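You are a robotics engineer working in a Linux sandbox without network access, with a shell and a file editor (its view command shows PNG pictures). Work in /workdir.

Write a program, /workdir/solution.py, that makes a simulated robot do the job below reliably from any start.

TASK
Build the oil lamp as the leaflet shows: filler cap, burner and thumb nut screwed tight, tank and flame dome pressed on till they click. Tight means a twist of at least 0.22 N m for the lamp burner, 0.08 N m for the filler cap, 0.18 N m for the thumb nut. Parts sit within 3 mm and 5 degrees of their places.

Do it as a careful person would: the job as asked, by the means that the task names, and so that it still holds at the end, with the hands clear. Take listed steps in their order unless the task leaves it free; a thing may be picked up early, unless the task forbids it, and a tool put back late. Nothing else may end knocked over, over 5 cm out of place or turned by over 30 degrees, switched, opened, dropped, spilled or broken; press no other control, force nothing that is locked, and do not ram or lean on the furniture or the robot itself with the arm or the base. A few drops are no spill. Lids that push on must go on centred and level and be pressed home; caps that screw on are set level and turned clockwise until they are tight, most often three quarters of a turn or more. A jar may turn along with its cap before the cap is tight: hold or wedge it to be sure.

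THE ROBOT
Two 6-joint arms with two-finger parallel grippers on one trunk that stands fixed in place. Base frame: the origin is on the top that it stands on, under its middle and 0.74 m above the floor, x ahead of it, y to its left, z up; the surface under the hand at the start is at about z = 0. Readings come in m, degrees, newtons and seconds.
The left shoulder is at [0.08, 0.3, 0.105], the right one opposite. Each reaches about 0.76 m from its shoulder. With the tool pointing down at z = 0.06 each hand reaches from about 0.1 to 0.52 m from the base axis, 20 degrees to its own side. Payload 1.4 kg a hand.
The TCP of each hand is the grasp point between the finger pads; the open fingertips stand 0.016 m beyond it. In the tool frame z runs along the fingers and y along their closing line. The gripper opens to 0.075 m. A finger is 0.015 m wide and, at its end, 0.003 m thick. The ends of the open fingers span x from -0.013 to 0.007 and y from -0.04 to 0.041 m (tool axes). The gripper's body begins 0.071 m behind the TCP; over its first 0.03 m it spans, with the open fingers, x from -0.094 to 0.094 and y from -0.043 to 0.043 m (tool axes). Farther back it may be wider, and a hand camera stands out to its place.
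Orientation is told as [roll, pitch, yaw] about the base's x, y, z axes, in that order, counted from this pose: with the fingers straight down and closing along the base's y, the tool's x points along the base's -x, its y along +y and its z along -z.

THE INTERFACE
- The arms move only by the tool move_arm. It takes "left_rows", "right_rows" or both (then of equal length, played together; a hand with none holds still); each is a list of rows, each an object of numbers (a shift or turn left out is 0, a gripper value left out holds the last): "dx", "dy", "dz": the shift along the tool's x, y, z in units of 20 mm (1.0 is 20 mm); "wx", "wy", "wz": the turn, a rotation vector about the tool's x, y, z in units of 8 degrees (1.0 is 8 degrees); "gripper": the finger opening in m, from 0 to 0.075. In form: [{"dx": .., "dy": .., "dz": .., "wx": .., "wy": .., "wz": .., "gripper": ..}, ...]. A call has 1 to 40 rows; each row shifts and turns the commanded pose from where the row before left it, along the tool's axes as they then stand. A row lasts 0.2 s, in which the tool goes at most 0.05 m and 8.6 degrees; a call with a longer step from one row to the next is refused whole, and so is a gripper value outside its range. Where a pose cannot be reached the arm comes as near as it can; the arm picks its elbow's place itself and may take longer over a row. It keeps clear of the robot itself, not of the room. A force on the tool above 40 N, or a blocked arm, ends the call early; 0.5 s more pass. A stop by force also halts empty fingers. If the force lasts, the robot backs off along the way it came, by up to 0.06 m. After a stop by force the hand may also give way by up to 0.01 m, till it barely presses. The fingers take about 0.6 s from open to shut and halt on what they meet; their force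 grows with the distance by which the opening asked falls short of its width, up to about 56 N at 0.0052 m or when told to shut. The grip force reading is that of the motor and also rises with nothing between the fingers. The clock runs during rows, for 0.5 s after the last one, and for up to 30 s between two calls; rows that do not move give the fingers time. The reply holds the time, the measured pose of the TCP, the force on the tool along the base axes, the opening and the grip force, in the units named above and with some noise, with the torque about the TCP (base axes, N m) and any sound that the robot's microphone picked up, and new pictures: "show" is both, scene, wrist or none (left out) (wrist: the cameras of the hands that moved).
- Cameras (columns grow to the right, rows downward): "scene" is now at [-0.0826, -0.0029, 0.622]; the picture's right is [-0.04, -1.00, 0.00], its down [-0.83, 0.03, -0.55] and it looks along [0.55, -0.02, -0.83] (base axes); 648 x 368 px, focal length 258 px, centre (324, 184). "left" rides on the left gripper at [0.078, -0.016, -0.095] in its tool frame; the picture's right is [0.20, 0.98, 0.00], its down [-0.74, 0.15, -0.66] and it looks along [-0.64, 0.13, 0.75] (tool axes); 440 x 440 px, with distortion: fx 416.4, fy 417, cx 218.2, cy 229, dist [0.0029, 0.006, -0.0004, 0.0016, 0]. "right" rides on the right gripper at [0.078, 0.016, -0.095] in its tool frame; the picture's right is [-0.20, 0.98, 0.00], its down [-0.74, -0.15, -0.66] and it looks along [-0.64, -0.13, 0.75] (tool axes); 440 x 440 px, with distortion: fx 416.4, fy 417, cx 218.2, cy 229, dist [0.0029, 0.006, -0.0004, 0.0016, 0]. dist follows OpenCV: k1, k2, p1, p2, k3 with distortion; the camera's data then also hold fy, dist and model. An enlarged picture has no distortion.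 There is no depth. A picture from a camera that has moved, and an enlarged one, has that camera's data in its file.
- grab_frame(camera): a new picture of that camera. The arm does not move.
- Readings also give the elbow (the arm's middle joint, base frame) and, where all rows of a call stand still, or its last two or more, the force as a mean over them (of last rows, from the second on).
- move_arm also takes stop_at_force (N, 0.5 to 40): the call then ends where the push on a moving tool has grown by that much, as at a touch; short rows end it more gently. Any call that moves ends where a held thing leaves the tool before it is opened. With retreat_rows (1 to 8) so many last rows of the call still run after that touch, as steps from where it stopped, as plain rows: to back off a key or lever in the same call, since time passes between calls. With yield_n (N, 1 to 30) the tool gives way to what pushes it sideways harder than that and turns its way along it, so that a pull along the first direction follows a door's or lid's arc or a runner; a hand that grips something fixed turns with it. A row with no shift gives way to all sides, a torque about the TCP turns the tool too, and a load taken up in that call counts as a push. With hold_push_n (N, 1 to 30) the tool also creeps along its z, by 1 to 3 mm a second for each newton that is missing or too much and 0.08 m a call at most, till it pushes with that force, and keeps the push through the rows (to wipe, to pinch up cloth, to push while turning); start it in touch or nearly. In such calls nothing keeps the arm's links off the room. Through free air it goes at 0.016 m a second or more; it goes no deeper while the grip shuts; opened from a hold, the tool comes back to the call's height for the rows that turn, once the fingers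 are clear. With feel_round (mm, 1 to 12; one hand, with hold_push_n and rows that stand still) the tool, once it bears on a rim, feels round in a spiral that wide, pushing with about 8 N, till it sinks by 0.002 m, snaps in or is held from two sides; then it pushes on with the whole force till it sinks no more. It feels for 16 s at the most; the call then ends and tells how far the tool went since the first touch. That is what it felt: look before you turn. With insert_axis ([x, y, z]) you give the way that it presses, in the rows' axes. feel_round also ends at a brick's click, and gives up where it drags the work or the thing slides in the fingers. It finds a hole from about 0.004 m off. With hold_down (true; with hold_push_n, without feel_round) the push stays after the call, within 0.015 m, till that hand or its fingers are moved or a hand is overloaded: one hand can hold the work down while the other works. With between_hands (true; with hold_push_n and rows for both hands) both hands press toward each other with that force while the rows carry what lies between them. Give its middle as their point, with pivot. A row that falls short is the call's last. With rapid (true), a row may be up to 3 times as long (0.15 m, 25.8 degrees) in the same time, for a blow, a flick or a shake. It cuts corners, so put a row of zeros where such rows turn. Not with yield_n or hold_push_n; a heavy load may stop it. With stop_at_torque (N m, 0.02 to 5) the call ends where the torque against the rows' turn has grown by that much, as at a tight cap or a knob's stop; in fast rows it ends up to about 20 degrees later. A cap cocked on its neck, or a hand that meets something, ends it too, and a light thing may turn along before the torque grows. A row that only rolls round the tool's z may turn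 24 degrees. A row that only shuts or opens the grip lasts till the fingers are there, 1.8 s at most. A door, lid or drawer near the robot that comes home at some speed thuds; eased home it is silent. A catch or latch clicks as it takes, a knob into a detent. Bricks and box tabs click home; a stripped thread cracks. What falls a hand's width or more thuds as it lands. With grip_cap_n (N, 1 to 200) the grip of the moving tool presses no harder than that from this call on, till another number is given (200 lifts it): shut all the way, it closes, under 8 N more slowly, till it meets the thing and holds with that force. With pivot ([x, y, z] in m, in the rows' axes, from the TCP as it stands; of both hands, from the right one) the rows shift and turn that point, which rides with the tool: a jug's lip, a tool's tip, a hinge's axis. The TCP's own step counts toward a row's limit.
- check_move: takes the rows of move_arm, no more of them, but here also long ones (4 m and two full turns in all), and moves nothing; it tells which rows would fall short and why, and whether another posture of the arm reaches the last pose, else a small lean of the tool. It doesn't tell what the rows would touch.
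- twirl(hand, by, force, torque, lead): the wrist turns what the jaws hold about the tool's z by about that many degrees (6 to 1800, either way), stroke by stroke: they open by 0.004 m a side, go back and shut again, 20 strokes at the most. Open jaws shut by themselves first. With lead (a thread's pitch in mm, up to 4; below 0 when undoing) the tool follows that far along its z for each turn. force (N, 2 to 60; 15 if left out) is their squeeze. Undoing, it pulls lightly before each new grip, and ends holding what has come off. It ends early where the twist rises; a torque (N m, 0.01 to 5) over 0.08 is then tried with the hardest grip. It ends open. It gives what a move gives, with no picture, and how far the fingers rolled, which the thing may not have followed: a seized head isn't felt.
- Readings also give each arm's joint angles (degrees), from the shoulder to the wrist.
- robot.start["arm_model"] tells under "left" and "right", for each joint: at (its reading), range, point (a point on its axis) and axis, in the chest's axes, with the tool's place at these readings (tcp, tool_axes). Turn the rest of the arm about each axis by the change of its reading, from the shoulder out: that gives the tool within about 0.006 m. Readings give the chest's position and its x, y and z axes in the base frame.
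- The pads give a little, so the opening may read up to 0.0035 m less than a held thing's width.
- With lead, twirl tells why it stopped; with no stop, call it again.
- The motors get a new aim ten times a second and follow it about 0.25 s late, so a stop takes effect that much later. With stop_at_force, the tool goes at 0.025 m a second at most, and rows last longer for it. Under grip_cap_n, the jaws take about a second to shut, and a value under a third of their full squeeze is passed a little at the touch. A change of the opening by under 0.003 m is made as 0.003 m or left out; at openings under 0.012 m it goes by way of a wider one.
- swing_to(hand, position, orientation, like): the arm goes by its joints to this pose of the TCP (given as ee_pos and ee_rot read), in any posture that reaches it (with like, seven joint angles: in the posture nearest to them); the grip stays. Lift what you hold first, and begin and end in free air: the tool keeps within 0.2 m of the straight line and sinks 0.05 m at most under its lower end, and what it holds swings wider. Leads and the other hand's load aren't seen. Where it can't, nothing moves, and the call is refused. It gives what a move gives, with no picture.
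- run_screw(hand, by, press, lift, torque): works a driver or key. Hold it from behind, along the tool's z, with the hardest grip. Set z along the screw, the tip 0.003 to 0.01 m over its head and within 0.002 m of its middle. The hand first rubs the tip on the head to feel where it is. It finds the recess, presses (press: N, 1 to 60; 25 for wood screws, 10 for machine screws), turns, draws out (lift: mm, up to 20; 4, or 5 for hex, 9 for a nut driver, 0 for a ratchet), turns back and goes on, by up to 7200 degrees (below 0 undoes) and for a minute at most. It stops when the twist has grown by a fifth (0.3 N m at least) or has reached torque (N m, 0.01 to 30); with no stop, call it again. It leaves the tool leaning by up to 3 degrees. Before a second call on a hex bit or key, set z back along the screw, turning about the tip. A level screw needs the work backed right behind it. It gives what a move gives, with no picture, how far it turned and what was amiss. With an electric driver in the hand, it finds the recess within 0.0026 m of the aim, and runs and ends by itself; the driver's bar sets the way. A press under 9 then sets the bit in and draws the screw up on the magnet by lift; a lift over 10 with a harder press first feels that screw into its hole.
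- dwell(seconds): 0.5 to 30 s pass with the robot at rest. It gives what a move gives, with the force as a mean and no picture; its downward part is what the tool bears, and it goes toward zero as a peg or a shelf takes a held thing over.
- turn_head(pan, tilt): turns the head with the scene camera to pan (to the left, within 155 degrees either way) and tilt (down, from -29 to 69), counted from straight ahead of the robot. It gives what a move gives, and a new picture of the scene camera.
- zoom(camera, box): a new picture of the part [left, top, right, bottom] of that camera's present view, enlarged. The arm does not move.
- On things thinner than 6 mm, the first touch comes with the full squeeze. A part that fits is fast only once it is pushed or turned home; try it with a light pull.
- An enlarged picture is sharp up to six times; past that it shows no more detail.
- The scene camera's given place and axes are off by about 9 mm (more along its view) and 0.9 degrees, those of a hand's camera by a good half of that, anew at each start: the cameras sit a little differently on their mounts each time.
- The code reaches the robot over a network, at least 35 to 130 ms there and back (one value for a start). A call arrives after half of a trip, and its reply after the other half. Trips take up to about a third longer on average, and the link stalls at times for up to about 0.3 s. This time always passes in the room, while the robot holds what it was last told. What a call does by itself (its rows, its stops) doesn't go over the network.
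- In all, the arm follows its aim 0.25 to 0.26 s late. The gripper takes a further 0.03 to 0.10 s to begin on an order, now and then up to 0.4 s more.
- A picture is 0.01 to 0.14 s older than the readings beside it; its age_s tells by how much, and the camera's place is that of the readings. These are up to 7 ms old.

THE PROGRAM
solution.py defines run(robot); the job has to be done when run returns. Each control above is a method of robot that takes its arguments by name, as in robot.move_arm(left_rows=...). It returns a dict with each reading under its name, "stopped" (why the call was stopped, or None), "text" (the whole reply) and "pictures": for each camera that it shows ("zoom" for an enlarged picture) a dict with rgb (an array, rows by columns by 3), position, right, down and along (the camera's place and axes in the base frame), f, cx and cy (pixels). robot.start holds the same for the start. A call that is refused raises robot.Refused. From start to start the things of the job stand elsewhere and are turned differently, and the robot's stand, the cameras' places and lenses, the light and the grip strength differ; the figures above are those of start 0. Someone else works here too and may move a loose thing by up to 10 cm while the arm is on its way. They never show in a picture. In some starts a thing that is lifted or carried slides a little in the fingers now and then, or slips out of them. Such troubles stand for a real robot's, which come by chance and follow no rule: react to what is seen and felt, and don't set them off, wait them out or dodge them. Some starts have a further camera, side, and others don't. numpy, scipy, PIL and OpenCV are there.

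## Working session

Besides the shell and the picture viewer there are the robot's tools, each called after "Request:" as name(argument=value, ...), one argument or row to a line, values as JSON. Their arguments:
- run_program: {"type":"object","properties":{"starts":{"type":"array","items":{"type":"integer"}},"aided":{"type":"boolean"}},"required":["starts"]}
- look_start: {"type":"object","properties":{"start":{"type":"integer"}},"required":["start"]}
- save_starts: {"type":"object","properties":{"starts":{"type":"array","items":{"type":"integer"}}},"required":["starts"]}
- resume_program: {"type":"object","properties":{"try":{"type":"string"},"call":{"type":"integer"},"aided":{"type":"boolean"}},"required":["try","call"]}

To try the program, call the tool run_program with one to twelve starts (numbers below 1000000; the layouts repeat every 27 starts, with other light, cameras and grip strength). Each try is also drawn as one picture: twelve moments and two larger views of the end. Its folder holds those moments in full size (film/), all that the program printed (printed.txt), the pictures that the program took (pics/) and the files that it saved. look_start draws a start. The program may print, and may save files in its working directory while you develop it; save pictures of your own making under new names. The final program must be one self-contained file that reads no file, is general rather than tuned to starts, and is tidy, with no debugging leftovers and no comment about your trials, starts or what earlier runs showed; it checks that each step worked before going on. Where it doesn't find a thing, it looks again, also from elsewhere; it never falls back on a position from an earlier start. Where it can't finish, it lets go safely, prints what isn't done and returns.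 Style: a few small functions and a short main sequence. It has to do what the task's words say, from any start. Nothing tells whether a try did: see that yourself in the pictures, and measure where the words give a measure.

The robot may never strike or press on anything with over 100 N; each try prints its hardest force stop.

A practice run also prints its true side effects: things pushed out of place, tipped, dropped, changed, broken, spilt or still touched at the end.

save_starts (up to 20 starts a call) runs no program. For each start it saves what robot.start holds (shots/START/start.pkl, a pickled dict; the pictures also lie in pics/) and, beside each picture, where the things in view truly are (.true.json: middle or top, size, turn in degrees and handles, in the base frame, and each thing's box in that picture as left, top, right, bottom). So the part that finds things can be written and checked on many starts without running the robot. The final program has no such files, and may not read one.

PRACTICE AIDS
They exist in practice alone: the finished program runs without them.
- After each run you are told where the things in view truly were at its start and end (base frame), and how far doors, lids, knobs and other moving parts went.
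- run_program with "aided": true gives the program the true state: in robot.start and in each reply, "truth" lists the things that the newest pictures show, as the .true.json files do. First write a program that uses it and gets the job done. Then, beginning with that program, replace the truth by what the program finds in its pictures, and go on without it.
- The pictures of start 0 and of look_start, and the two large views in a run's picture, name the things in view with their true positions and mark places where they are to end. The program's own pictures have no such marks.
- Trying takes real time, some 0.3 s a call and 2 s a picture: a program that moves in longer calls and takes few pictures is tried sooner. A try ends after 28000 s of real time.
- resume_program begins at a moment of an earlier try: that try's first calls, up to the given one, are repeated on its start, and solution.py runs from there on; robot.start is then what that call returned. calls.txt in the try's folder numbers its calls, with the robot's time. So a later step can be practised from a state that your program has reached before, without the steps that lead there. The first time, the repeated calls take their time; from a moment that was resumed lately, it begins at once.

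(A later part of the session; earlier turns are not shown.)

```bash
cd /workdir; cat src/d_arm.py
```

```text
from c_vision import *


# ---------------------------------------------------------------- keeping clear

LEVERS = np.radians([0.5, 0.5, 0.45, 0.28, 0.22, 0.16])
PARKED = np.array([0.0, -25, 70, 45, 90, 0])
TABLE = block((-2000, 2000), (-2000, 2000), (-100, 0))
RANDOM = np.random.default_rng(0)


class Obstacles:
    """The table's block and those of some things, as they stand in the world or else in their own frames."""

    def __init__(self, world, things):
        blocks = [(thing, world.pose(thing) @ T if world else T, *rest) for thing in things for T, *rest in thing.blocks]
        self.owners, poses, halves, rounded = zip((None, *TABLE), *blocks)
        self.views = np.array([inverse(T) for T in poses])
        self.halves, self.rounded = np.array(halves)[:, None], np.array(rounded)

    def gaps(self, points):
        """The distance of each block from each point."""
        at = points @ self.views[:, :3, :3].swapaxes(1, 2) + self.views[:, None, :3, 3]
        at[self.rounded, :, 0], at[self.rounded, :, 1] = length(at[self.rounded, :, :2]), 0
        beyond = np.abs(at) - self.halves
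        return length(np.maximum(beyond, 0)) + np.minimum(beyond.max(2), 0)


class Room:
    """What an arm must keep clear of; its fingers and load may come close to the near things."""

    def __init__(self, arm, gap=None, near=(), but=(), loaded=True):
        world, other = arm.world, arm.other
        self.arm = arm
        self.obstacles = Obstacles(world, [thing for thing in world.placed() if thing is not arm.load and thing not in but])
        self.others = arm_balls(other.name, PARKED if other in but else other.joints(), hand_balls(other.name, other.gap))
        self.balls = hand_balls(arm.name, arm.gap if gap is None else gap)
        if arm.load and loaded:
            points = carry(world.seen_from(arm.hand, arm.load), arm.load.mesh.samples(50))
            self.balls = np.vstack([np.c_[points, np.zeros(50)], self.balls])
        tips = np.pad(self.balls[:, 3] < 0.006, (0, 2 + len(LINK_BALLS)))
        fingers = np.arange(len(tips)) < len(self.balls) - len(BODY_BALLS) - len(STALK_BALLS)
        owners = self.obstacles.owners
        self.lenient = np.array([(owner in near) & (tips if owner and owner.in_lamp() else fingers) for owner in owners])
        self.lenient[[owner is world.things["trunk"] for owner in owners], -len(LINK_BALLS):2 - len(LINK_BALLS)] = True

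    def clearance(self, q):
        balls = arm_balls(self.arm.name, q, self.balls)
        at, radii = balls[:, :3], balls[:, 3]
        gaps = self.obstacles.gaps(at) - radii
        others = cdist(at, self.others[:, :3]) - radii[:, None] - self.others[:, 3]
        upper = slice(-len(LINK_BALLS), 3 - len(LINK_BALLS))
        own = cdist(at[:len(self.balls)], at[upper]) - radii[:len(self.balls), None] - radii[upper]
        wrist = length(at[-1, :2] - base_of(self.arm.name)[:2]) - 0.07
        return min(np.where(self.lenient & (gaps > -MM), 1, gaps).min(), others.min() - 0.018, 3 * own.min(), 3 * wrist)

    def ease(self, *poses, scale=1):
        """How easily the tool takes these poses (0 to 15); -inf if it cannot take one."""
        joints = [joints_for(self.arm.name, T) for T in poses]
        room = min(joint_room(self.arm.readings(q)) for q in joints)
        clearance = min(self.clearance(q) for q in joints) / scale if room > 4 else 0
        return min(clearance / 0.002, 10.0) + min(room / 4, 5.0) if clearance > 0.004 else -np.inf


class Router:
    """Finds a way between two postures that keeps a margin, or less where the ends force it."""

    def __init__(self, room, start, goal, margin):
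        self.room, self.ends, self.margin = room, np.array([start, goal]), margin
        self.tight = np.array([room.clearance(q) for q in self.ends]) - 2 * MM

    def reach(self, a, b):
        """The farthest posture on the straight way from a to b."""
        way, done, share = np.abs(b - a) @ LEVERS, 0.0, 0.0
        while done < 1:
            q = a + share * (b - a)
            needed = min(self.margin, np.min(self.tight + 0.15 * length((self.ends - q) * LEVERS)))
            spare = self.room.clearance(q) - needed
            if spare < 0:
                return a + done * (b - a)
            done, share = share, min(1.0, share + (spare + 0.008) / max(way, 1e-6))
        return b

    def sample(self):
        """A posture near the straight way, drawn more or less toward the parked one."""
        q = self.ends[0] + RANDOM.random() * (self.ends[1] - self.ends[0])
        q = q + RANDOM.random() ** 2 * (PARKED - q) * (0, 1, 1, 1, 1, 0) + RANDOM.normal(0, (10, 8, 10, 15, 10, 20))
        return np.clip(q, LOWEST + 6, HIGHEST - 6)

    def way(self, attempts=400):
        start, goal = self.ends
        trees = [[[start]], [[goal]]]
        for attempt in range(attempts):
            self.margin *= 0.6 if attempt % 100 == 99 else 1
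            target = self.sample() if attempt else goal
            for tree in trees if attempt % 2 == 0 else trees[::-1]:
                branch = min(tree, key=lambda branch: length((branch[-1] - target) * LEVERS))
                target = self.reach(branch[-1], target)
                tree.append(branch + [target])
            if trees[0][-1][-1] is trees[1][-1][-1]:
                return self.shortened(trees[0][-1] + trees[1][-1][-2::-1])
        return None

    def shortened(self, path):
        for rounds in range(3):
            if rounds:
                path = [q for a, b in zip(path, path[1:]) for q in (a, (2 * a + b) / 3, (a + 2 * b) / 3)] + path[-1:]
            kept, i = path[:1], 0
            while i < len(path) - 1:
                i = next(j for j in range(len(path) - 1, i, -1) if j == i + 1 or self.reach(path[i], path[j]) is path[j])
                kept.append(path[i])
            path = kept
        return path


# ---------------------------------------------------------------- an arm

DEAD_BAND = np.array([0.08, 0.15, 0.0, 0.45, 0.5, 0.45])
ROW_UNITS = np.repeat([np.radians(8), 0.02], 3)
OPEN = 0.075
STIFFNESS = 3000.0


class Arm:
    """Moves one arm to true poses, allowing for the errors and the friction of its joints."""

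    def __init__(self, shop, name):
        self.shop, self.world, self.name = shop, shop.world, name
        start = shop.robot.start
        self.aim = pose_of(start[name + "_ee_pos"], start[name + "_ee_rot"])
        self.hand = self.world.add_hand(name, joints_for(name, self.aim))
        self.camera, self.fingers = self.world.add(Thing(name + " camera")), self.world.add(Thing(name + " fingers"))
        self.camera.lens = lens_of(name, start["pictures"][name])
        self.world.put(self.camera, inverse(self.aim) @ camera_pose(start["pictures"][name]), doubt(0.5, 0.5, 4, 4), self.hand)
        self.world.put(self.fingers, np.eye(4), doubt(), self.hand)
        self.way, self.gap, self.mishaps = np.zeros(6), -1.0, 0
        self.load = self.choice = self.other = None
        self.read(start)

    def read(self, reply):
        self.world.moved(self.hand, joints_for(self.name, pose_of(reply[self.name + "_ee_pos"], reply[self.name + "_ee_rot"])))
        if abs(reply[self.name + "_finger_gap"] - self.gap) > 0.15 * MM:
            self.gap = reply[self.name + "_finger_gap"]
            self.fingers.mesh = finger_mesh(self.gap)

    def pose(self):
        return self.world.pose(self.hand)

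    def joints(self):
        return self.hand.q + self.world.joint_errors(self.hand, self.hand.q)

    def readings(self, q):
        return q - self.world.joint_errors(self.hand, q) if np.isfinite(q[0]) else q

    def resting_aim(self):
        """The commanded pose at which the arm would stand as it does, pressing on nothing."""
        return tool_pose(self.name, self.hand.q + DEAD_BAND * self.way)

    def rows(self, aims):
        """The robot's argument for going from the present aim through these."""
        steps = [between(np.eye(4), inverse(a) @ b) / ROW_UNITS for a, b in zip([self.aim, *aims], aims)]
        return {self.name + "_rows": [dict(zip(("wx", "wy", "wz", "dx", "dy", "dz"), step.tolist())) for step in steps]}

    def admits(self, path):
        """Whether the robot, which keeps clear of its own body, lets the arm go through these true postures."""
        poses = [tool_pose(self.name, self.readings(q)) for q in path[::-(len(path) // 40 + 1)][::-1]]
        return "fall short" not in self.shop.robot.check_move(**self.rows(poses))["text"]

    def play(self, aims, **options):
        """Commands these poses, a row each; the reply's "stopped" also tells of a short row or a leaning link."""
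        for first in range(0, len(aims), 40):
            rows, self.aim = self.rows(aims[first:first + 40]), aims[:first + 40][-1]
            reply = self.shop.call("move_arm", **rows, **options)
            amiss = re.findall(r"out of reach|leant on something", reply["text"])
            if reply["stopped"] or amiss:
                self.aim = self.resting_aim()
                return dict(reply, stopped=reply["stopped"] or amiss[0])
        return reply

    def follow(self, path, rest=2, **options):
        """Goes through true postures, with each joint led by its dead band."""
        aims, last = [self.aim], self.hand.q
        for q in map(self.readings, path):
            if joint_room(q) < -1.5:
                raise Trouble("a pose is out of reach")
            turning = (np.abs(q - last) > 0.12) | ((q - last) * self.way > 0)
            self.way, last = np.where(turning, np.sign(q - last), self.way), np.where(turning, q, last)
            aims += straight(aims[-1], tool_pose(self.name, q + DEAD_BAND * self.way), 0.045, 8.0)
        return self.play(aims[1:] + aims[-1:] * rest, **options)

    def move(self, path, trust=1.0, **options):
        """Follows a path through free air, and takes the place reached as the new reckoning."""
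        reply = self.follow(path, **options)
        self.aim = nudged(self.aim, trust * between(self.aim, self.resting_aim()))
        if reply["stopped"]:
            raise Trouble(f"the {self.name} arm was stopped: {reply['stopped']}")

    def relax(self):
        """Stops pressing."""
        self.play(straight(self.aim, self.resting_aim()))

    def feel_down(self, reach, force):
        """Presses down and feels round for a hole, then stops pressing."""
        axis = -self.pose()[2, :3]
        reply = self.play([self.aim] * 2, hold_push_n=force, feel_round=reach, insert_axis=axis.tolist())
        self.aim = shift(z=-reply[self.name + "_wrist_force"][2] / STIFFNESS) @ self.resting_aim()
        self.relax()

    def line(self, T, step=0.01):
        return [joints_for(self.name, pose) for pose in straight(self.pose(), T, step)]

    def within_reach(self, T):
        """As much of the straight way to a pose as the joints allow."""
        return list(itertools.takewhile(lambda q: joint_room(self.readings(q)) > 0, self.line(T)))

    def glide(self, T, **options):
        self.move(self.line(T), **options)

    def route(self, q, margin, attempts=400):
        """Postures on a way round whatever is between, wider where the robot asks for that; None if there is none."""
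        paths = []
        for more in (0, 0.015, 0.035):
            way = Router(Room(self), self.joints(), q, margin + more).way(attempts)
            if not way:
                break
            paths.append([posture for a, b in zip(way, way[1:]) for posture in eased(a, b, 0.025 if self.load else 0.04)])
            if self.admits(paths[-1]):
                return paths[-1]
        return paths[0] if paths else None

    def travel(self, q):
        if joint_room(self.readings(q)) < 0:
            raise Trouble("a pose is out of reach")
        path = self.route(q, 0.02)
        if not path:
            raise Trouble(f"no free way for the {self.name} arm")
        self.go_along(path)

    def go_along(self, path):
        """Follows a long path, with a fresh reckoning shortly before its end."""
        if len(path) > 14:
            self.move(path[:-6])
        self.move(path[-6 * (len(path) > 14):])

    def settle(self, T, within, point=(0, 0, 0), upward=1.0, tries=5):
        """Corrects till a point that rides with the tool is in place; the wrist moves only if it must."""
        for attempt in range(tries):
            q, wanted = self.joints(), joints_for(self.name, T)
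            wrist = np.abs(wanted - q)[3:] > 0.8 + 0.5 * attempt
            if not wrist.any() and length((carry(T, point) - carry(self.pose(), point)) * (1, 1, upward)) < within:
                return
            q[3:] = np.where(wrist, wanted[3:], q[3:])
            for _ in range(2):
                pose, joints, axes = chain(self.name, q)
                at = carry(pose, point)
                q[:3] += np.degrees(np.linalg.solve(np.cross(axes[:3], at - joints[:3]).T, carry(T, point) - at))
            self.move([q], trust=0.6, stop_at_force=20)

    def grip(self, gap, force=200):
        self.shop.call("move_arm", **{self.name + "_rows": [{"gripper": float(min(gap, OPEN))}]}, grip_cap_n=force)

    def rise(self):
        """Leaves the start pose straight upward, leaning out as far as the wrist needs."""
        T = self.pose()
        outward = turn(2, SIDE[self.name] * self.joints()[0])
        axis = outward[:3, 1]
        heights = np.linspace(T[2, 3], 0.3, 9)[1:]
        self.move([joints_for(self.name, nudged(T, np.r_[-axis * max(z - 0.14, 0) * 4.9, 0, 0, z - T[2, 3]])) for z in heights])


def eased(a, b, step):
    """Postures from a (left out) to b that begin and end slowly."""
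    rows = int(length((b - a) * LEVERS) / step) + 2
    return [a + (b - a) * (1 - np.cos(np.pi * (i + 1) / rows)) / 2 for i in range(rows)]


def lens_of(name, data):
    """A camera's name, focal length, centre and picture size."""
    return name, data["f"], np.array([data["cx"], data["cy"]]), np.array(np.shape(data["rgb"])[1::-1])
```

```bash
cd /workdir; cat src/g_mount.py
```

```text
from f_job import *


# ---------------------------------------------------------------- mounting

PITCH = 1.5
PATIENCE = 4800
GENTLE = 8


def focus_of(shop, part):
    """Where the cameras look while the part goes to its seat."""
    return carry(shop.seat_of(part), STEPS[part.name].focus * MM * UP)


def off_seat(shop, part):
    """How far the part is beside and above its seat (mm), and how far it is turned out of it."""
    T = inverse(shop.seat_of(part)) @ shop.world.pose(part)
    at_mouth = carry(T, max(STEPS[part.name].entry * MM - T[2, 3], 0) * UP)
    return length(at_mouth[:2]) / MM, T[2, 3] / MM, max(lean(T), abs(heading(T[:, 0])) * (part.name in ANGULAR))


def in_place(shop, part):
    beside, above, askew = off_seat(shop, part)
    return beside < 3.5 and abs(above) < 2.5 and askew < (4.5 if part.mesh.radius > 0.03 else 7)


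def entered(shop, part):
    """Whether the part is already on its way into its seat."""
    if not (part.known() and shop.host_of(part) in shop.lamp()):
        return False
    beside, above, askew = off_seat(shop, part)
    return beside < 5 and askew < 10 and -8 < above < STEPS[part.name].entry - 3


def sight_seated(shop, part, cameras, height=0.5):
    """Measures a part that should be so many mm above its seat; tells whether it showed."""
    step, host = STEPS[part.name], shop.host_of(part)
    shop.world.put(part, shift(*np.add(step.seat, height * UP) * MM), doubt(1.2, 1.2 * (part.name in ANGULAR), 0.5, 2), host)
    return any([part in shop.look(camera, focus_of(shop, part), step.view * MM + 0.01, [*supports(shop, part), part])
                for camera in cameras])


def supports(shop, part):
    """What tells the place of the part's seat, the plainest first."""
    host, names = shop.host_of(part), ("tank", "reflector")[:1 + (part.name == "nut")]
    return [*(thing for thing in map(shop.things.get, names) if thing.mounted and thing is not host), host]


def plan_mount(shop, part, but=()):
    """The best arm and grasp for taking the part and mounting it, if there is one."""
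    rooms, merits, options = {arm: lamp_room(shop, arm, part, but) for arm in shop.arms}, {}, [(-np.inf, None, None)]
    for merit, arm, choice, held in takings(shop, part, but):
        if fit_to_mount(part, choice, held):
            key = arm, id(choice.frame if part.name in ANGULAR else choice.grip), choice.tilt, choice.askew
            if key not in merits:
                merits[key] = mountings(shop, rooms[arm], part, held)[0]
            options.append((merit + merits[key], arm, choice))
    return max(options, key=lambda option: option[0])[1:]


def make_room(shop, part):
    """Moves a loose thing that is in the way of taking or mounting the part, or else the part itself."""
    here, seat, free = shop.world.pose(part)[:3, 3], shop.seat_of(part)[:3, 3], bool(takings(shop, part))
    avoid = np.vstack([point * (1, 1, 0) + 0.09 * corners((-1, 0, 1), (-1, 0, 1), [0]) for point in (here, seat)])
    crowd = loose_near(shop, seat if free else here, part)[:3]
    for but in [[thing] for thing in crowd] + [crowd] * (len(crowd) > 1):
        if (plan_mount(shop, part, but)[0] if free else takings(shop, part, but)) and takings(shop, but[0]):
            return set_aside(shop, but[0], avoid)
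    set_aside(shop, part)


class Mounting:
    """Brings the part in an arm's grip into its seat, watched by both hands."""

    def __init__(self, shop, arm):
        self.shop, self.world, self.arm, self.part = shop, shop.world, arm, arm.load
        self.step, self.host, self.watchers = STEPS[arm.load.name], shop.host_of(arm.load), [arm.camera]
        self.merit, self.planned = mountings(shop, lamp_room(shop, arm, self.part), self.part, self.held())

    def held(self):
        return self.world.seen_from(self.arm.hand, self.part)

    def goal(self, height):
        """The tool's pose that has the part so many mm above its seat."""
        seat = self.shop.seat_of(self.part)
        seat = seat if self.part.name in ANGULAR else spun_like(seat, self.planned @ self.held())
        return seat @ shift(z=height * MM) @ inverse(self.held())

    def height(self):
        """How much farther the part can go down while it is held (mm)."""
        return off_seat(self.shop, self.part)[1] - drop_of(self.held())

    def measure(self):
        """Fits the part and its host from each watching camera; gives what each of them saw."""
        self.world.loosen(self.host, doubt(0.05, 0.1, 0.2, 0.1))
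        things, focus = [*supports(self.shop, self.part), self.part], focus_of(self.shop, self.part)
        views = [self.shop.look(camera, focus, self.step.view * MM, things) for camera in self.watchers]
        check_grip(self.arm)
        return views

    def watch(self):
        """Measures, and tells how many cameras saw both the part and its host."""
        views = self.measure()
        if not any(thing.in_lamp() for seen in views for thing in seen):
            raise Trouble("the lamp is not where it was")
        if not any(self.part in seen for seen in views):
            raise Trouble(f"the {self.part.name} has shifted in the grip")
        return sum(self.part in seen and self.host in seen for seen in views)

    def call_watcher(self):
        """Brings the other hand's camera to look across the latest line of sight; if it can't come, the head helps."""
        if self.arm.other.gap < 0.9 * OPEN:
            self.arm.other.grip(OPEN)
        arm, room, mouth = self.arm, Room(self.arm.other), carry(self.shop.seat_of(self.part), self.step.entry * MM * UP)
        lower = arm_balls(arm.name, joints_for(arm.name, self.goal(0)), hand_balls(arm.name, OPEN))
        room.others = np.vstack([room.others, lower])
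        latest = unit((mouth - self.world.pose(self.watchers[-1])[:3, 3]) * (1, 1, 0))
        hidden = [thing for thing in self.shop.things.values() if thing.mounted or thing is self.part]
        views = self.shop.viewpoints(room, mouth, (0.2, 0.25, 0.3), hidden,
                                     lambda way: 8 * len(self.watchers) * abs(np.cross(latest, way)[2]) + 4 * way[2])
        if self.shop.turn_to(views, alone=False):
            self.watchers = [arm.camera, arm.other.camera]
        elif self.shop.head not in self.watchers:
            self.watchers.append(self.shop.head)

    def line_up(self, height, play):
        self.arm.glide(self.goal(height), stop_at_force=12)
        for tries in range(6):
            self.watch()
            beside, _, askew = off_seat(self.shop, self.part)
            if beside < play and askew < 2:
                return
            self.arm.settle(self.goal(height), 0.8 * play * MM, self.held()[:3, 3], upward=0.3)
            if tries >= 2 and beside < 2.5 and askew < 4:
                return
        raise Trouble(f"the {self.part.name} does not line up")

    def approach(self):
        """Brings the part over its seat and makes sure that it is seen there from two sides."""
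        arm = self.arm
        self.shop.park(arm.other)
        arm.travel(joints_for(arm.name, self.goal(self.step.clear + 10)))
        sight_load(self.shop, arm)
        self.call_watcher()
        self.watch()
        self.line_up(self.step.clear, 1.5)
        if self.watch() < 2 or self.part.name in SLENDER:
            self.call_watcher()
            self.watch()

    def push(self, depth, force):
        """Goes so many mm straight down, or till the push has grown by the force."""
        self.arm.follow(self.arm.line(shift(z=-depth * MM) @ self.arm.pose(), 0.004), stop_at_force=force)
        self.arm.relax()

    def sink(self):
        """Pushes the part down, feeling round for the way if need be; tells whether it is caught."""
        firm = min(14, 0.7 * self.arm.choice.grip.force)
        for force in (GENTLE, firm, None, firm):
            beside, above, askew = off_seat(self.shop, self.part)
            on_rim = force != GENTLE and above > self.step.entry - 1 and (beside > 1.2 + self.step.play or askew > 4)
            if self.height() < self.step.catch or beside > 4 or askew > 6 or on_rim:
                break
            if force:
                self.push(self.height() + 2, force)
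            else:
                self.arm.feel_down(3, 10)
            self.world.loosen(self.shop.things["stand"], doubt(0, 0.3, 0.5, 0))
            if force != GENTLE or self.step.twist or self.height() > self.step.catch:
                self.measure()
        return self.height() < self.step.catch and off_seat(self.shop, self.part)[0] < 5

    def insert(self):
        """Lowers the part till it is in its seat, or on the thread or the catch."""
        for attempt in range(5):
            if attempt % 2 == 0 and attempt or not entered(self.shop, self.part):
                self.line_up(self.step.entry + 3, self.step.play)
            if self.sink():
                return
            self.call_watcher()
        raise Trouble(f"the {self.part.name} does not go in")

    def press(self):
        """Pushes ever harder till a click is heard."""
        for depth in (10, 15, 22):
            if not self.shop.clicked:
                self.push(depth, 36)
        if not self.shop.clicked:
            raise Trouble(f"the {self.part.name} does not click")

    def finish(self):
        """Lets go and checks the part's place."""
        let_go(self.shop, self.arm, self.host)
        if not (sight_seated(self.shop, self.part, self.watchers) and in_place(self.shop, self.part)):
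            raise Trouble(f"the {self.part.name} does not show in its place")
        self.part.mounted = True


class Screwing:
    """Turns a part down its thread, stroke by stroke, about the axis of its seat."""

    def __init__(self, shop, arm):
        self.shop, self.world, self.arm, self.part = shop, shop.world, arm, arm.load
        self.grasp, self.level = shop.world.seen_from(self.part, arm.hand), max(off_seat(shop, self.part)[1], 0)
        arm.load = None
        shop.world.hand_over(self.part, shop.host_of(self.part), doubt())
        shop.park(arm.other)
        self.room = lamp_room(shop, arm, self.part)

    def tool(self, spin, sunk=0.0):
        return self.shop.seat_of(self.part) @ shift(z=(self.level - sunk) * MM) @ turn(2, spin) @ self.grasp

    def spin(self):
        return heading((inverse(self.shop.seat_of(self.part)) @ self.arm.pose() @ inverse(self.grasp))[:, 0])

    def free(self, way):
        """How far the tool can turn on that way."""
        spin, angles = self.spin(), range(5, 161, 5)
        return max(itertools.takewhile(lambda a: self.room.ease(self.tool(spin + way * a), scale=1.6) > 3, angles), default=0)

    def stroke(self, step, torque):
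        """Turns clockwise till the twist rises; gives whether it did, and how far the tool got."""
        spin = self.spin()
        path = [self.tool(spin - a, 0.5 + a * PITCH / 360) for a in np.arange(step, max(self.free(-1), 10) + 0.1, step)]
        reply = self.arm.follow([joints_for(self.arm.name, T) for T in path], stop_at_torque=torque)
        turned = wrapped(spin - self.spin())
        self.level -= turned * PITCH / 360
        self.arm.relax()
        return "torque" in (reply["stopped"] or ""), turned

    def regrip(self):
        """Opens, turns back, measures the part's height and grips it again."""
        arm, part = self.arm, self.part
        arm.grip(opening(arm.choice.grip, 12))
        self.grasp = grasp_pose(part, np.eye(4), arm.choice)
        spin, back = self.spin(), self.free(1)
        arm.move([joints_for(arm.name, self.tool(spin + a)) for a in np.linspace(0, back, back // 7 + 2)])
        self.world.loosen(self.shop.things["stand"], doubt(0, 0.7, 1, 0))
        if not sight_seated(self.shop, part, [arm.camera], self.level) or not entered(self.shop, part):
            raise Trouble(f"the {part.name} is off its thread")
        self.level = max(off_seat(self.shop, part)[1], 0)
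        arm.settle(self.tool(spin + back), MM)
        arm.grip(0, arm.choice.grip.force)
        check_grip(arm)

    def tighten(self):
        """The part is tight when the twist stops two strokes running, with the part down."""
        twist, stops, left = STEPS[self.part.name].twist, 0, 3200
        while left > 0:
            if self.free(-1) < 30 or (stops and self.level >= 2):
                self.regrip()
            if self.free(-1) < 15:
                raise Trouble(f"no room to turn the {self.part.name}")
            stopped, turned = self.stroke(2.0 if stops else 4.0 if self.level < 2 else 6.0, twist + 0.11)
            stops, left = (stops + 1 if turned < 12 else 1) if stopped else 0, left - max(turned, 60)
            if stops >= 2 and self.level < 2:
                self.arm.load = self.part
                return
        raise Trouble(f"the {self.part.name} does not get tight")


def mount(shop, part):
    """One go at a part: it is mounted, or at least put where that is easier."""
    arm = next((arm for arm in shop.arms if arm.load is part), None)
    if arm is None:
        arm, choice = plan_mount(shop, part)
        if arm is None:
            return make_room(shop, part)
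        take(shop, part, arm, choice)
        if not entered(shop, part):
            lift(shop, arm)
    job = Mounting(shop, arm)
    if not entered(shop, part):
        if job.merit < 0 or not fit_to_mount(part, arm.choice, job.held()):
            return unload(shop, arm)
        job.approach()
        shop.clicked = False
    job.insert()
    if part.name in CLICKING:
        job.press()
    if job.step.twist:
        job.watchers = [arm.camera]
        Screwing(shop, arm).tighten()
    job.finish()


# ---------------------------------------------------------------- the whole job

def place_stand(shop, part):
    """Moves a part that is in the way of the stand or, once none is, the stand."""
    if stand_placed(shop, part):
        return
    path, blockers = plan_slide(shop)
    if blockers:
        return set_aside(shop, blockers[0], np.vstack([carry(T, PLATE) for T in path]))
    shop.allowance = max(misplacement(path[-1][:3, 3]), 0)
    while len(path) > 1:
        path = slide_on(shop, path)


def back_off(shop, arm):
    """Frees a hand after a trouble: with its load straight up, or else open and backward."""
    part = arm.load
    arm.relax()
    inside = part and part.name != "stand" and entered(shop, part)
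    carried = part and part.name != "stand" and not inside
    if carried and grips(arm):
        away, arm.mishaps = shift(z=0.06) @ arm.pose(), arm.mishaps + 1
    else:
        if part:
            shop.world.hand_over(part, shop.host_of(part) if inside else None, doubt(5, 5, 3, 3))
        if carried:
            shop.lose(part)
        arm.load, away = None, arm.pose() @ shift(z=-0.04)
        arm.grip(min(arm.gap + 0.015, OPEN))
    if arm.pose()[2, 3] < 0.3:
        arm.follow(arm.within_reach(away), stop_at_force=15)


def recover(shop):
    """Clears the view and finds out afresh where everything is."""
    for arm in shop.arms:
        back_off(shop, arm)
    shop.survey()
    for arm in shop.arms:
        if not arm.load:
            shop.scan(arm)


def sight(shop, thing):
    """Makes sure of a loose thing's place, looking from elsewhere if need be."""
    if thing.known():
        shop.inspect(thing)
    for arm in shop.arms:
        if not thing.known():
            shop.scan(arm)
    if not thing.known():
        raise Trouble(f"the {thing.name} is not to be seen")


def recheck(shop, part):
    """Looks from the side at a part that was left on the lamp: it is done, on its way, or else loose again."""
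    step = STEPS[part.name]
    height, arm = np.clip(off_seat(shop, part)[1], 0.5, step.catch), shop.face(part)
    if not (arm and sight_seated(shop, part, [arm.camera], height) and entered(shop, part)):
        shop.world.hand_over(part, None, doubt(3, 3, 2, 2))
    elif in_place(shop, part) and not step.twist and (shop.clicked or part.name not in CLICKING):
        part.mounted = True


def advance(shop, part):
    """Takes the next step toward having the part mounted."""
    holder = next((arm for arm in shop.arms if arm.load), None)
    if holder:
        sight_load(shop, holder)
        worthwhile = holder.load is part and holder.mishaps % 4 < 3 and shop.things["stand"].known()
        return mount(shop, part) if worthwhile else unload(shop, holder)
    if part in shop.lamp():
        recheck(shop, part)
        if part.mounted or not part.in_lamp():
            return
    elif not stand_placed(shop, part):
        sight(shop, shop.things["stand"])
        return place_stand(shop, part)
    else:
        sight(shop, part)
    if part.in_lamp() or stand_placed(shop, part):
        mount(shop, part)


def attempt(shop, task, *arguments):
    """Carries out a task, and tells whether it went without trouble."""
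    try:
        task(*arguments)
    except Exception as trouble:
        print(trouble)
        shop.troubles += 1
        return False
    return True


def build(shop, part):
    """Keeps at a part till it is mounted; tells whether it is."""
    shop.wanted, shop.troubles, shop.grasps, shop.clicked, smooth = part, 0, [], False, True
    for _ in range(20):
        smooth = (smooth or attempt(shop, recover, shop)) and attempt(shop, advance, shop, part)
        if part.mounted or shop.time > PATIENCE:
            break
    return part.mounted


def lower_load(shop, arm):
    """Lowers the load where it is till it touches something, and lets go."""
    lowest = carry(shop.world.pose(arm.load), arm.load.mesh.points)[:, 2].min()
    arm.follow(arm.within_reach(shift(z=-lowest - 0.003) @ arm.pose()), stop_at_force=8)
    arm.relax()
    let_go(shop, arm)


def leave(shop):
    """Lays down whatever is held and takes the hands clear."""
    for arm in shop.arms:
        attempt(shop, back_off, shop, arm)
        for release in (unload, unload, lower_load):
            if arm.load:
                attempt(shop, release, shop, arm)
        attempt(shop, shop.park, arm)


def run(robot):
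    shop = Shop(robot)
    attempt(shop, shop.get_ready)
    for name in STEPS:
        if not build(shop, shop.things[name]):
            break
    leave(shop)
    undone = [name for name in STEPS if not shop.things[name].mounted]
    print("not done: " + ", ".join(undone) if undone else "the lamp is built")
```

```bash
cd /workdir; cat src/e_shop.py; cat dev/fake.py
```

```text
from d_arm import *


# ---------------------------------------------------------------- looking

UPRIGHT, LYING, INVERTED = (0, 0), (90, 0), (180, 0)
RESTS = {  # tilt and roll of the ways in which a part may lie, the usual one first
    **dict.fromkeys(("cap", "collar", "dome", "nut"), (UPRIGHT, LYING, INVERTED)),
    **dict.fromkeys(("leaflet", "stand", "rack", "tank", "washer"), (UPRIGHT,)),
    "burner": (UPRIGHT, LYING, (118, 0)), "wick": (LYING,), "chimney": (UPRIGHT, (80, 0), (99, 0)),
    "reflector": ((52, 0), (90, 46.6), (90, -46.6), LYING, (-90, 0)),
}
ANGULAR = ("leaflet", "stand", "tank", "rack", "reflector")
HOLDERS = {"wick": corners([0], [0], [8]), "washer": corners(range(40, 101, 4), range(-20, 21, 4), (9, 18)),
           "reflector": corners([-80], [25], [69])}
SLIDES = [doubt(0.3, 0.3, 0.2, 0.2), np.r_[np.radians([2, 10, 2]), 0.005, 0.0005, 0.005]]
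LOOKOUTS = np.array([(0.32, 0.05, 0), (0.36, 0.28, 0), (0.2, 0.15, 0), (0.45, 0.1, 0), (0.45, 0.52, 0), (0.2, 0.5, 0),
                     (0.3, -0.1, 0), (0.58, 0.3, 0)])
LEAST_FIT = {"glass": 0.25, "black": 0.3}
LEAST_MERIT = {"glass": 0.2, "mirror": 0.42}


def grid(step, xs=(-0.04, 0.9), ys=(-0.8, 0.8)):
    return corners(np.arange(*xs, step), np.arange(*ys, step), [0])


def resting(thing, rest, yaw):
    """The thing's pose when it lies on the origin in that way."""
    T = turn(2, yaw) @ turn(0, -rest[0]) @ turn(2, rest[1])
    x, y, _ = carry(T, thing.mesh.centre) * (rest != UPRIGHT)
    return shift(-x, -y, -carry(T, thing.mesh.points)[:, 2].min()) @ T


def poses_of(thing, rest):
    yaws = range(0, 360, 10) if thing.name in ANGULAR else range(0, 360, 15) if rest[0] % 180 else [0]
    return [resting(thing, rest, yaw) for yaw in yaws]


def doubt_lying(thing, T):
    """How far off a guess of a thing that lies on something may be."""
    if thing.name == "wick" and lean(T) < 20:
        return doubt(2, 0, 8, 0.7)
    if thing.name in ("reflector", "washer") or lean(T) % 180 > 1 or T[2, 3] > 0.005:
        return doubt_leaning(thing, T)
    return doubt(0.1, 6 * (thing.name in ANGULAR), 8, 0.2)


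def doubt_leaning(thing, T):
    """The same for a thing that may lean on an edge."""
    return doubt(7, 7, 8, 7 if thing.name == "washer" else 4)


class Shop:
    """The robot with its arms and cameras, and all that it has seen."""

    def __init__(self, robot):
        self.robot, self.world = robot, World()
        self.things = {thing.name: self.world.add(thing) for thing in make_things()}
        for thing in (make_trunk(), make_plates()):
            self.world.put(self.world.add(thing), np.eye(4), doubt())
        self.head, self.top = self.world.add(Thing("scene")), self.world.add(Thing("table top"))
        self.arms = [Arm(self, name) for name in SIDE]
        self.arms[0].other, self.arms[1].other = self.arms[::-1]
        self.wanted, self.troubles, self.clicked, self.allowance = None, 0, False, 0.0
        self.grasps, self.last_seen, self.time = [], {}, 0.0

    def call(self, control, **arguments):
        reply = getattr(self.robot, control)(**arguments)
        for arm in self.arms:
            arm.read(reply)
        self.time = reply["time"]
        self.clicked |= bool(re.search(r"heard:.*(snap|click)", reply["text"]))
        return reply

    def zoom(self, camera, low, high):
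        box = [int(round(v)) for v in (*low, *high)]
        return self.robot.zoom(camera=camera.lens[0], box=box)["pictures"]["zoom"]

    def close_up(self, camera, point, radius):
        """An enlarged picture of what lies within the radius round a point."""
        _, f, centre, size = camera.lens
        at = carry(inverse(self.world.pose(camera)), point)
        half = size / size.min() * np.clip(f * radius / max(at[2], 0.02), size.min() / 10, size.min() / 2 - 1)
        middle = np.clip(at[:2] / max(at[2], 0.02) * f + centre, half, size - half)
        self.world.age(camera)
        return Picture(camera, self.zoom(camera, middle - half, middle + half))

    def overview(self, pan, tilt):
        """The head's whole view, pieced together from enlarged pictures."""
        data = self.call("turn_head", pan=pan, tilt=tilt)["pictures"]["scene"]
        self.head.lens = _, f, centre, size = lens_of("scene", data)
        self.world.put(self.head, camera_pose(data), doubt(0.9, 0.9, 8, 8))
        f, centre, whole = 2.8 * f, 2.8 * centre, np.zeros((*(2.8 * size[::-1]).astype(int), 3), np.float32)
        for corner in itertools.product((0, 0.32, 0.64), repeat=2):
            (x0, y0), (x1, y1) = np.int32(size * corner), np.int32(size * np.add(corner, 0.36))
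            tile = self.zoom(self.head, (x0, y0), (x1, y1))
            gain = np.mean(data["rgb"][y0:y1, x0:x1], axis=(0, 1)) / np.mean(tile["rgb"], axis=(0, 1))
            k = f / tile["f"]
            M = np.array([[k, 0, centre[0] - k * tile["cx"]], [0, k, centre[1] - k * tile["cy"]]])
            cv2.warpAffine(np.float32(tile["rgb"] * gain), M, whole.shape[1::-1], whole, borderMode=cv2.BORDER_TRANSPARENT)
        return Picture(self.head, {"rgb": whole, "f": f, "cx": centre[0], "cy": centre[1]})

    def fit(self, picture, thing, wanted=False):
        """Fits a thing; one in a hand may have slid and a wanted one may have been nudged, if enough shows to tell."""
        loose = thing.parent if thing.mounted and thing.name == "tank" else thing
        holder = next((arm for arm in self.arms if arm.load is loose), None)
        if holder:
            doubts = SLIDES if thing.colour != "glass" or picture.camera is holder.camera else SLIDES[:1]
        elif wanted and loose.parent is None and thing.name != "rack":
            doubts = [doubt(), 0.6 * doubt_lying(loose, self.world.pose(loose))]
        else:
            doubts = [doubt()]
        if len(doubts) > 1 and self.world.showing(picture, thing)[1] < 0.25:
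            doubts = doubts[:1]
        quality = self.world.refit(picture, thing, LEAST_FIT.get(thing.colour, 0.38), loose, doubts, self.possible)
        if quality and thing.parent is None:
            self.ground(thing)
        return quality

    def possible(self, thing):
        """No part sinks deeper onto the lamp than its seat."""
        if thing.name not in STEPS or thing.mounted or self.host_of(thing) not in self.lamp():
            return True
        x, y, z = (inverse(self.seat_of(thing)) @ self.world.pose(thing))[:3, 3]
        return np.hypot(x, y) > 8 * MM or z > -4 * MM

    def ground(self, thing):
        """A loose thing neither sinks into what it lies on nor hovers over it."""
        for _ in range(1 + thing.handled):
            points = carry(self.world.pose(thing), thing.mesh.points)
            levels = [self.floors((points + aside) * (1, 1, 0), thing)[:, 2] for aside in 0.006 * corners((-1, 1), (-1, 1), [0])]
            heights = points[:, 2] - np.min(levels, axis=0)
            i = heights.argmin()
            if -0.025 < heights[i] < 0.005 * (thing.name != "reflector" and np.ptp(levels, axis=0)[i] < MM):
                self.world.ground(thing, points[i], points[i, 2] - heights[i])

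    def lamp(self):
        return [thing for thing in self.world.placed() if thing.in_lamp()]

    def host_of(self, part):
        return self.things[STEPS[part.name].host]

    def seat_of(self, part):
        return self.world.pose(self.host_of(part)) @ shift(*np.multiply(STEPS[part.name].seat, MM))

    def in_view(self):
        """The things whose places are known well enough to be fitted."""
        return [thing for thing in self.things.values() if thing.known() and thing.name != "leaflet"]

    def look(self, camera, point, radius, things=()):
        """Fits these things and all others in a camera's view; tells which of them were seen."""
        picture, fingers = self.close_up(camera, point, radius), [arm.fingers for arm in self.arms if arm.camera is camera]
        order = [*fingers, *things, *(thing for thing in self.in_view() if thing not in things)]
        return [thing for thing in order if self.fit(picture, thing, thing in things)]

    # ------------------------------------------------------------ finding

    def floors(self, spots, thing):
        """The spots raised onto the stand, the tank or the rack where one of these lies under them."""
        spots = spots.copy()
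        for under in (self.things[name] for name in ("stand", "rack", "tank")):
            if under.known() and under is not thing and thing.name in STEPS and (thing.handled or thing.name != "tank"):
                T, half, _ = under.blocks[0]
                T = self.world.pose(under) @ T
                inside = np.all(np.abs(carry(inverse(T), spots)[:, :2]) < half[:2], axis=1)
                spots[inside, 2] = T[2, 3] + half[2]
        return spots

    def places(self, thing, spots):
        """Poses and spots where the thing may be, the likelier ones first, each with its doubt and its weight."""
        rack, areas, unsteady = self.things["rack"], [spots], thing.handled or thing.name == "reflector"
        if self.troubles and thing.name in STEPS and self.host_of(thing) in self.lamp():
            yield poses_of(thing, UPRIGHT), carry(self.seat_of(thing), corners([0], [0], (0, 0.005))), doubt_lying, 1
        if rack.known() and thing.name in HOLDERS:
            holder = carry(self.world.pose(rack), HOLDERS[thing.name] * MM)
            yield poses_of(thing, UPRIGHT), holder, doubt_lying, 1
            near = length(spots - holder[0]) < 0.25
            if thing.name == "reflector" and near.sum() < 0.5 * len(spots):
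                areas.insert(0, spots[near])
        for area, rest in itertools.product(areas, RESTS[thing.name]):
            yield poses_of(thing, rest), area, doubt_lying, 1 if rest == RESTS[thing.name][0] else 0.85 if unsteady else 0.6
        for tilt in (0, 45, 68) if thing.name == "wick" and thing.handled else ():
            yield poses_of(thing, (tilt, 0)), spots, doubt_lying, 0.85 if tilt else 1
        for rest in RESTS[thing.name] if thing.handled else ():
            if rest[0] % 180 == 0 and thing.name != "washer":
                yield poses_of(thing, rest), spots, doubt_leaning, 0.8
            if thing.name in STEPS and rest == RESTS[thing.name][0]:
                yield poses_of(thing, rest), spots[spots[:, 2] > 0] + 0.01 * UP, doubt_leaning, 0.8

    def find(self, picture, thing, around=None):
        """Searches the picture for a thing: all over the table till it is plainly found, or round a point in every pose."""
        step, best, thing.local = 0.007 if thing.name in ANGULAR else 0.004, (0, None), None
        spots, least = self.floors(grid(step), thing), LEAST_MERIT.get(thing.colour, 0.3)
        if around is not None:
            spots = spots[length((spots - around)[:, :2]) < 0.16]
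        if thing.handled:
            spots = spots[self.on_top(spots, -0.03)]
        if thing.handled and thing.name == "wick":  # the leaflet's margins look much like it
            paper = Obstacles(self.world, [other for other in self.world.placed() if other.name == "leaflet"])
            spots, least = spots[paper.gaps(spots)[1:].min(0, initial=1) > 0.015], 0.42
        beds = ("rack", "stand")[:1 + thing.handled]
        others = Obstacles(self.world, [other for other in self.in_view() if other.parent is None and other.name not in beds])
        searched = picture.unprinted() if thing.name == "leaflet" else picture
        tries = 20 if thing.name in ("leaflet", "rack", "reflector") else 8
        for poses, spots, doubt_of, weight in self.places(thing, spots):
            found = self.world.search(searched, thing, poses, spots, step, doubt_of, tries)
            found = [(weight * merit, T) for merit, T in found
                     if np.mean(others.gaps(carry(T, thing.mesh.samples(100)))[1:].min(0, initial=1) < -3 * MM) < 0.08]
            best = max([best, *found], key=lambda result: result[0])
            if best[0] > 1.3 * least and around is None:
                break
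        if best[0] > least:
            self.world.put(thing, best[1], doubt_lying(thing, best[1]))
            if thing.name != "leaflet":  # its shape is too loosely known to correct the camera by
                self.world.fit(picture, thing, 0.2)
                self.ground(thing)
            self.world.explain(picture, thing)
        return thing.known()

    def lose(self, thing):
        """Gives up a thing's place, but notes where to look for it."""
        T = self.world.pose(thing)
        self.last_seen[thing], thing.local = T[:3, 3] * (1, 1, 0), None
        return T

    def missing(self):
        return [thing for thing in self.things.values() if thing.local is None]

    def measure_top(self, picture):
        """Finds the table's edges, and keeps the arms from going past the far three."""
        T = self.world.pose(self.things["rack"])
        spots = carry(T, grid(0.01, (-1.2, 1.2), (-1.2, 0.6)))
        at = carry(inverse(self.world.pose(self.head)), spots)
        table = cv2.erode(picture.likeness("table"), np.ones((7, 7), np.uint8))
        on = carry(inverse(T), spots[(picture.read(table, picture.pixels(at)) > 0.5) & (at[:, 2] > 0.2)]) / MM
        (left, front, _), (right, back, _) = np.percentile(on, (0.1, 99.9), axis=0)
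        self.top.blocks = [block(xs, ys, (-100, 1500)) for xs, ys in (
            ((left - 500, left - 100), (front + 300, back)), ((right + 10, right + 500), (front, back)),
            ((left, right), (back + 10, back + 500)))]
        self.top.edges = np.array([(left, front), (right, back)]) * MM
        self.world.put(self.top, np.eye(4), doubt(), self.things["rack"])

    def on_top(self, spots, margin):
        """Which spots lie so far within the table's edges."""
        on, (low, high) = carry(inverse(self.world.pose(self.top)), spots)[:, :2], self.top.edges
        return np.all((on > low + margin) & (on < high - margin), axis=1)

    def viewpoints(self, room, point, distances, hidden=(), worth=lambda way: 0):
        """Postures from which a hand's camera has a good view of the point, each with its merit and the arm."""
        arm, sight = room.arm, Obstacles(self.world, [thing for thing in self.world.placed() if thing not in hidden])
        eye, ray = arm.camera.local[:3, 3], unit(arm.camera.local[:3, 2] + (0.12, 0, 0.1))
        outward, views = heading(point - base_of(arm.name)), []
        for rolls in ((0,), (-30, 30), (-60, 60), (-90, 90)):
            for yaw, tilt, roll, distance in itertools.product(range(-135, 136, 15), range(-30, 51, 10), rolls, distances):
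                T = turn(2, outward + yaw) @ turn(1, -tilt) @ DOWN @ nudged(np.eye(4), np.r_[np.radians(roll) * ray, 0, 0, 0])
                way = T[:3, :3] @ ray
                T[:3, 3] = point - distance * way - T[:3, :3] @ eye
                ease = room.ease(T, scale=2)
                if ease > 5:
                    line = point - np.arange(0.04, distance, 0.015)[:, None] * way
                    clear = min(sight.gaps(line)[1:].min(), (cdist(line, room.others[:, :3]) - room.others[:, 3]).min())
                    merit = ease + min(clear, 0.025) / 0.002 + worth(way) - abs(roll) / 30
                    views.append((merit + RANDOM.normal(0, 0.3 + min(self.troubles, 2)), arm, joints_for(arm.name, T)))
            if len(views) > 80:
                break
        return views

    def turn_to(self, viewpoints, alone=True):
        """Takes an arm to the best viewpoint to which there is a way, and tells which arm."""
        failed = []
        for _, arm, q in sorted(viewpoints, key=lambda viewpoint: -viewpoint[0]):
            if len(failed) < 8 and all(length((q - other) * LEVERS) > 0.15 for other in failed):
                self.park(*[arm.other] * alone)
                path = arm.route(q, 0.03, 80 + 40 * len(failed))
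                if path:
                    arm.go_along(path)
                    return arm
                failed.append(q)

    def park(self, *arms):
        for arm in arms:
            if length((arm.joints() - PARKED) * LEVERS) > 0.05:
                arm.travel(PARKED)

    def review(self, picture, around=None, doubtful=()):
        """Confirms the loose things that a picture should show and searches it for the others; gives those that are gone."""
        lost = {}
        for thing in self.in_view():
            if thing.known() and thing.parent is None and thing.name != "rack" and self.shows(picture, thing):
                if thing in doubtful or not self.fit(picture, thing, True):
                    lost[thing] = self.lose(thing)
        self.explain(picture)
        for thing in self.missing():
            self.find(picture, thing, lost[thing][:3, 3] if thing in lost and around is not None else around)
        return {thing: T for thing, T in lost.items() if not thing.known()}

    def survey(self, pan=0, tilt=55):
        """Clears the head's view of the table and reviews that."""
        self.park(*self.arms)
        picture = self.overview(pan, tilt)
        self.take_bearings(picture)
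        self.review(picture)
        if not self.top.known() and self.things["rack"].known():
            self.measure_top(picture)

    def peer(self, arm, point, doubtful=()):
        """Reviews a hand's whole view, and the head's if something is gone; tells whether it gave bearings."""
        picture = self.close_up(arm.camera, point, 1.0)
        agreed = self.take_bearings(picture)
        gone = self.review(picture, point, doubtful)
        for thing, T in gone.items():
            self.world.put(thing, T, doubt_lying(thing, T))
        if gone:
            self.survey()
        return agreed

    def face(self, thing):
        """Takes a hand's camera to look at a thing from the side, and tells which arm's."""
        T = self.world.pose(thing)
        middle, views = carry(T, thing.mesh.centre), []
        hidden = [thing, *(other for other in self.things.values() if other.mounted and thing.in_lamp())]
        for arm in self.arms:
            def worth(way):
                _, behind, above = -way @ T[:3, :3]
                angle = min(behind + 0.3, 0) + 0.5 * above if thing.name == "reflector" else -abs(way[2] + 0.7)
                return 10 * angle - 15 * length(middle - base_of(arm.name))

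            views += self.viewpoints(Room(arm, but=[arm.other]), middle, (0.24, 0.3, 0.36), hidden, worth)
        return self.turn_to(views)

    def inspect(self, thing):
        """Looks at a loose thing and its neighbours; if in doubt it is found afresh."""
        arm, T = self.face(thing), self.world.pose(thing)
        if arm:
            self.peer(arm, carry(T, thing.mesh.centre), [thing] if self.troubles or lean(T) > 15 else [])
            if thing.known():
                self.turned_over(arm.camera, thing)

    def turned_over(self, camera, thing):
        """A part that has tumbled may look much the same either way up; tells whether the other way fits, and takes that."""
        T = self.world.pose(thing)
        if thing.parent or not (thing.handled and INVERTED in RESTS[thing.name] and abs(T[2, 2]) > 0.9):
            return False
        picture = self.close_up(camera, carry(T, thing.mesh.centre), thing.mesh.radius + 0.03)
        over = T @ shift(z=thing.mesh.points[:, 2].max()) @ turn(0, 180)
        (same, _), (other, over) = (self.world.trial(picture, thing, pose, doubt(3, 0, 5, 2)) for pose in (T, over))
        if other > max(same * (1 + 0.1 * over[2, 2]), LEAST_MERIT.get(thing.colour, 0.3)):
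            self.world.put(thing, over, doubt(1, 0, 3, 2))
            self.ground(thing)
            return True
        return False

    def shows(self, picture, thing):
        """Whether much of the thing would show in the picture, and large enough."""
        near = picture.camera is self.head or length(self.world.seen_from(picture.camera, thing)[:3, 3]) < 0.45
        return near and self.world.showing(picture, thing)[1] > 0.5

    def take_bearings(self, picture):
        """Fits the things in a hand's view, starting from the one that most others agree with."""
        world, things = self.world, self.in_view()
        saved = world.x, world.P
        results = [(0.55, *saved)]
        for first in things:
            if self.fit(picture, first):
                results.append((sum(self.fit(picture, thing) for thing in things if thing is not first), world.x, world.P))
            world.x, world.P = saved
        agreement, world.x, world.P = max(results, key=lambda result: result[0])
        return agreement > 0.55

    def scan(self, arm, needed=0):
        """Looks over the table with a hand till nothing is missing and so many views have given bearings."""
        points = [self.last_seen[thing] for thing in self.missing() if thing in self.last_seen]
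        for point in [*points, *LOOKOUTS * (1, -SIDE[arm.name], 0)]:
            if needed > 0 or self.missing():
                if self.turn_to(self.viewpoints(Room(arm), point, (0.32, 0.38, 0.44), worth=lambda way: -8 * way[2])):
                    needed -= self.peer(arm, point)
        self.park(arm)

    def explain(self, picture):
        for thing in self.world.placed():
            if thing.mesh:
                self.world.explain(picture, thing)

    def get_ready(self):
        """Measures each hand's camera against its fingers, clears the view and looks round."""
        for arm in self.arms:
            for gap in (0.02, OPEN):
                arm.grip(gap)
                self.look(arm.camera, arm.pose()[:3, 3], 1.0)
            arm.rise()
        for pan, tilt in ((0, 55), (-20, 48), (20, 48)):
            if self.missing():
                self.survey(pan, tilt)
        for arm in self.arms:
            self.scan(arm, 3)
"""kinematic stand-in robot with the true world given: checks the planning code only"""
from har import *
def make(start):
    import json
    p=pickle.load(open('/workdir/shots/%d/start.pkl'%start,'rb'))
    L=pickle.load(open('/workdir/runs/013_start%d/log.pkl'%start,'rb'));tr={t['name']:t for e in L[:2] for t in e['truth']}
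    class R:
        start=p
        check_move=lambda **k:{'text':''}
    shop=Shop(R);w=shop.world
    for n,th in shop.things.items():
        t=tr[TN[n]]
        X=shift(*t['centre'])@turn(2,t['yaw'])@turn(0,-t['tilt'])@turn(2,-46.6*(t['tilt']==90))@shift(*-th.mesh.centre) if n=='reflector' else shift(*t['centre'][:2],0 if n=='rack' else t['centre'][2]-t['size'][2]/2)@turn(2,t['yaw'])
        if n=='washer' and t['tilt']>5: X=shift(*t['centre'][:2],.018)
        w.put(th,X,doubt())
    for a in shop.arms: a.hand.q=PARKED.copy();a.grip=lambda *a:None
    shop.park=lambda *a:None
    shop.top.edges=np.array([(-.4,-.5),(1,.3)]);w.put(shop.top,np.eye(4),doubt(),shop.things['rack'])
    return shop
STARTS=(0,1,2,3,4,6,7,8,9,10,11,12)
def place(shop,spot=(.25,0,0)):
    w=shop.world;spot=np.array(spot);st=shop.things['stand'];w.put(st,shift(*spot)@turn(2,heading(spot-base_of('left'))-62),doubt())
def seat(shop,names):
    for n in names:
        t=shop.things[n];shop.world.put(t,shift(*np.multiply(STEPS[n].seat,MM)),doubt(),shop.host_of(t));t.mounted=True
if __name__=='__main__':
  for s in STARTS:
    shop=make(s);place(shop);seat(shop,list(STEPS)[:7]);th=shop.things['reflector'];t=time.time();W=takings(shop,th);t1=time.time()-t
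    o=[s,'roll %.0f'%np.degrees(np.arcsin(shop.world.pose(th)[2,0])),'sleeve',sum(w[2].grip.width>5 for w in W),'rim',sum(w[2].grip.width<5 for w in W),W and '%.1f %s %s'%(W[0][0],W[0][1].name,ch(W[0][2])),'%.1fs'%t1]
    t=time.time();a,c=plan_mount(shop,th);o+=['| direct',a and a.name+' '+ch(c),'%.1fs'%(time.time()-t)]
    t=time.time()
    try: X,a,c=find_laying(shop,th,W[:40]);o+=['| lay',X[:2,3]*1e3,a.name,ch(c)]
    except Trouble as e: o+=[e]
    print(*o,'%.1fs'%(time.time()-t))
```

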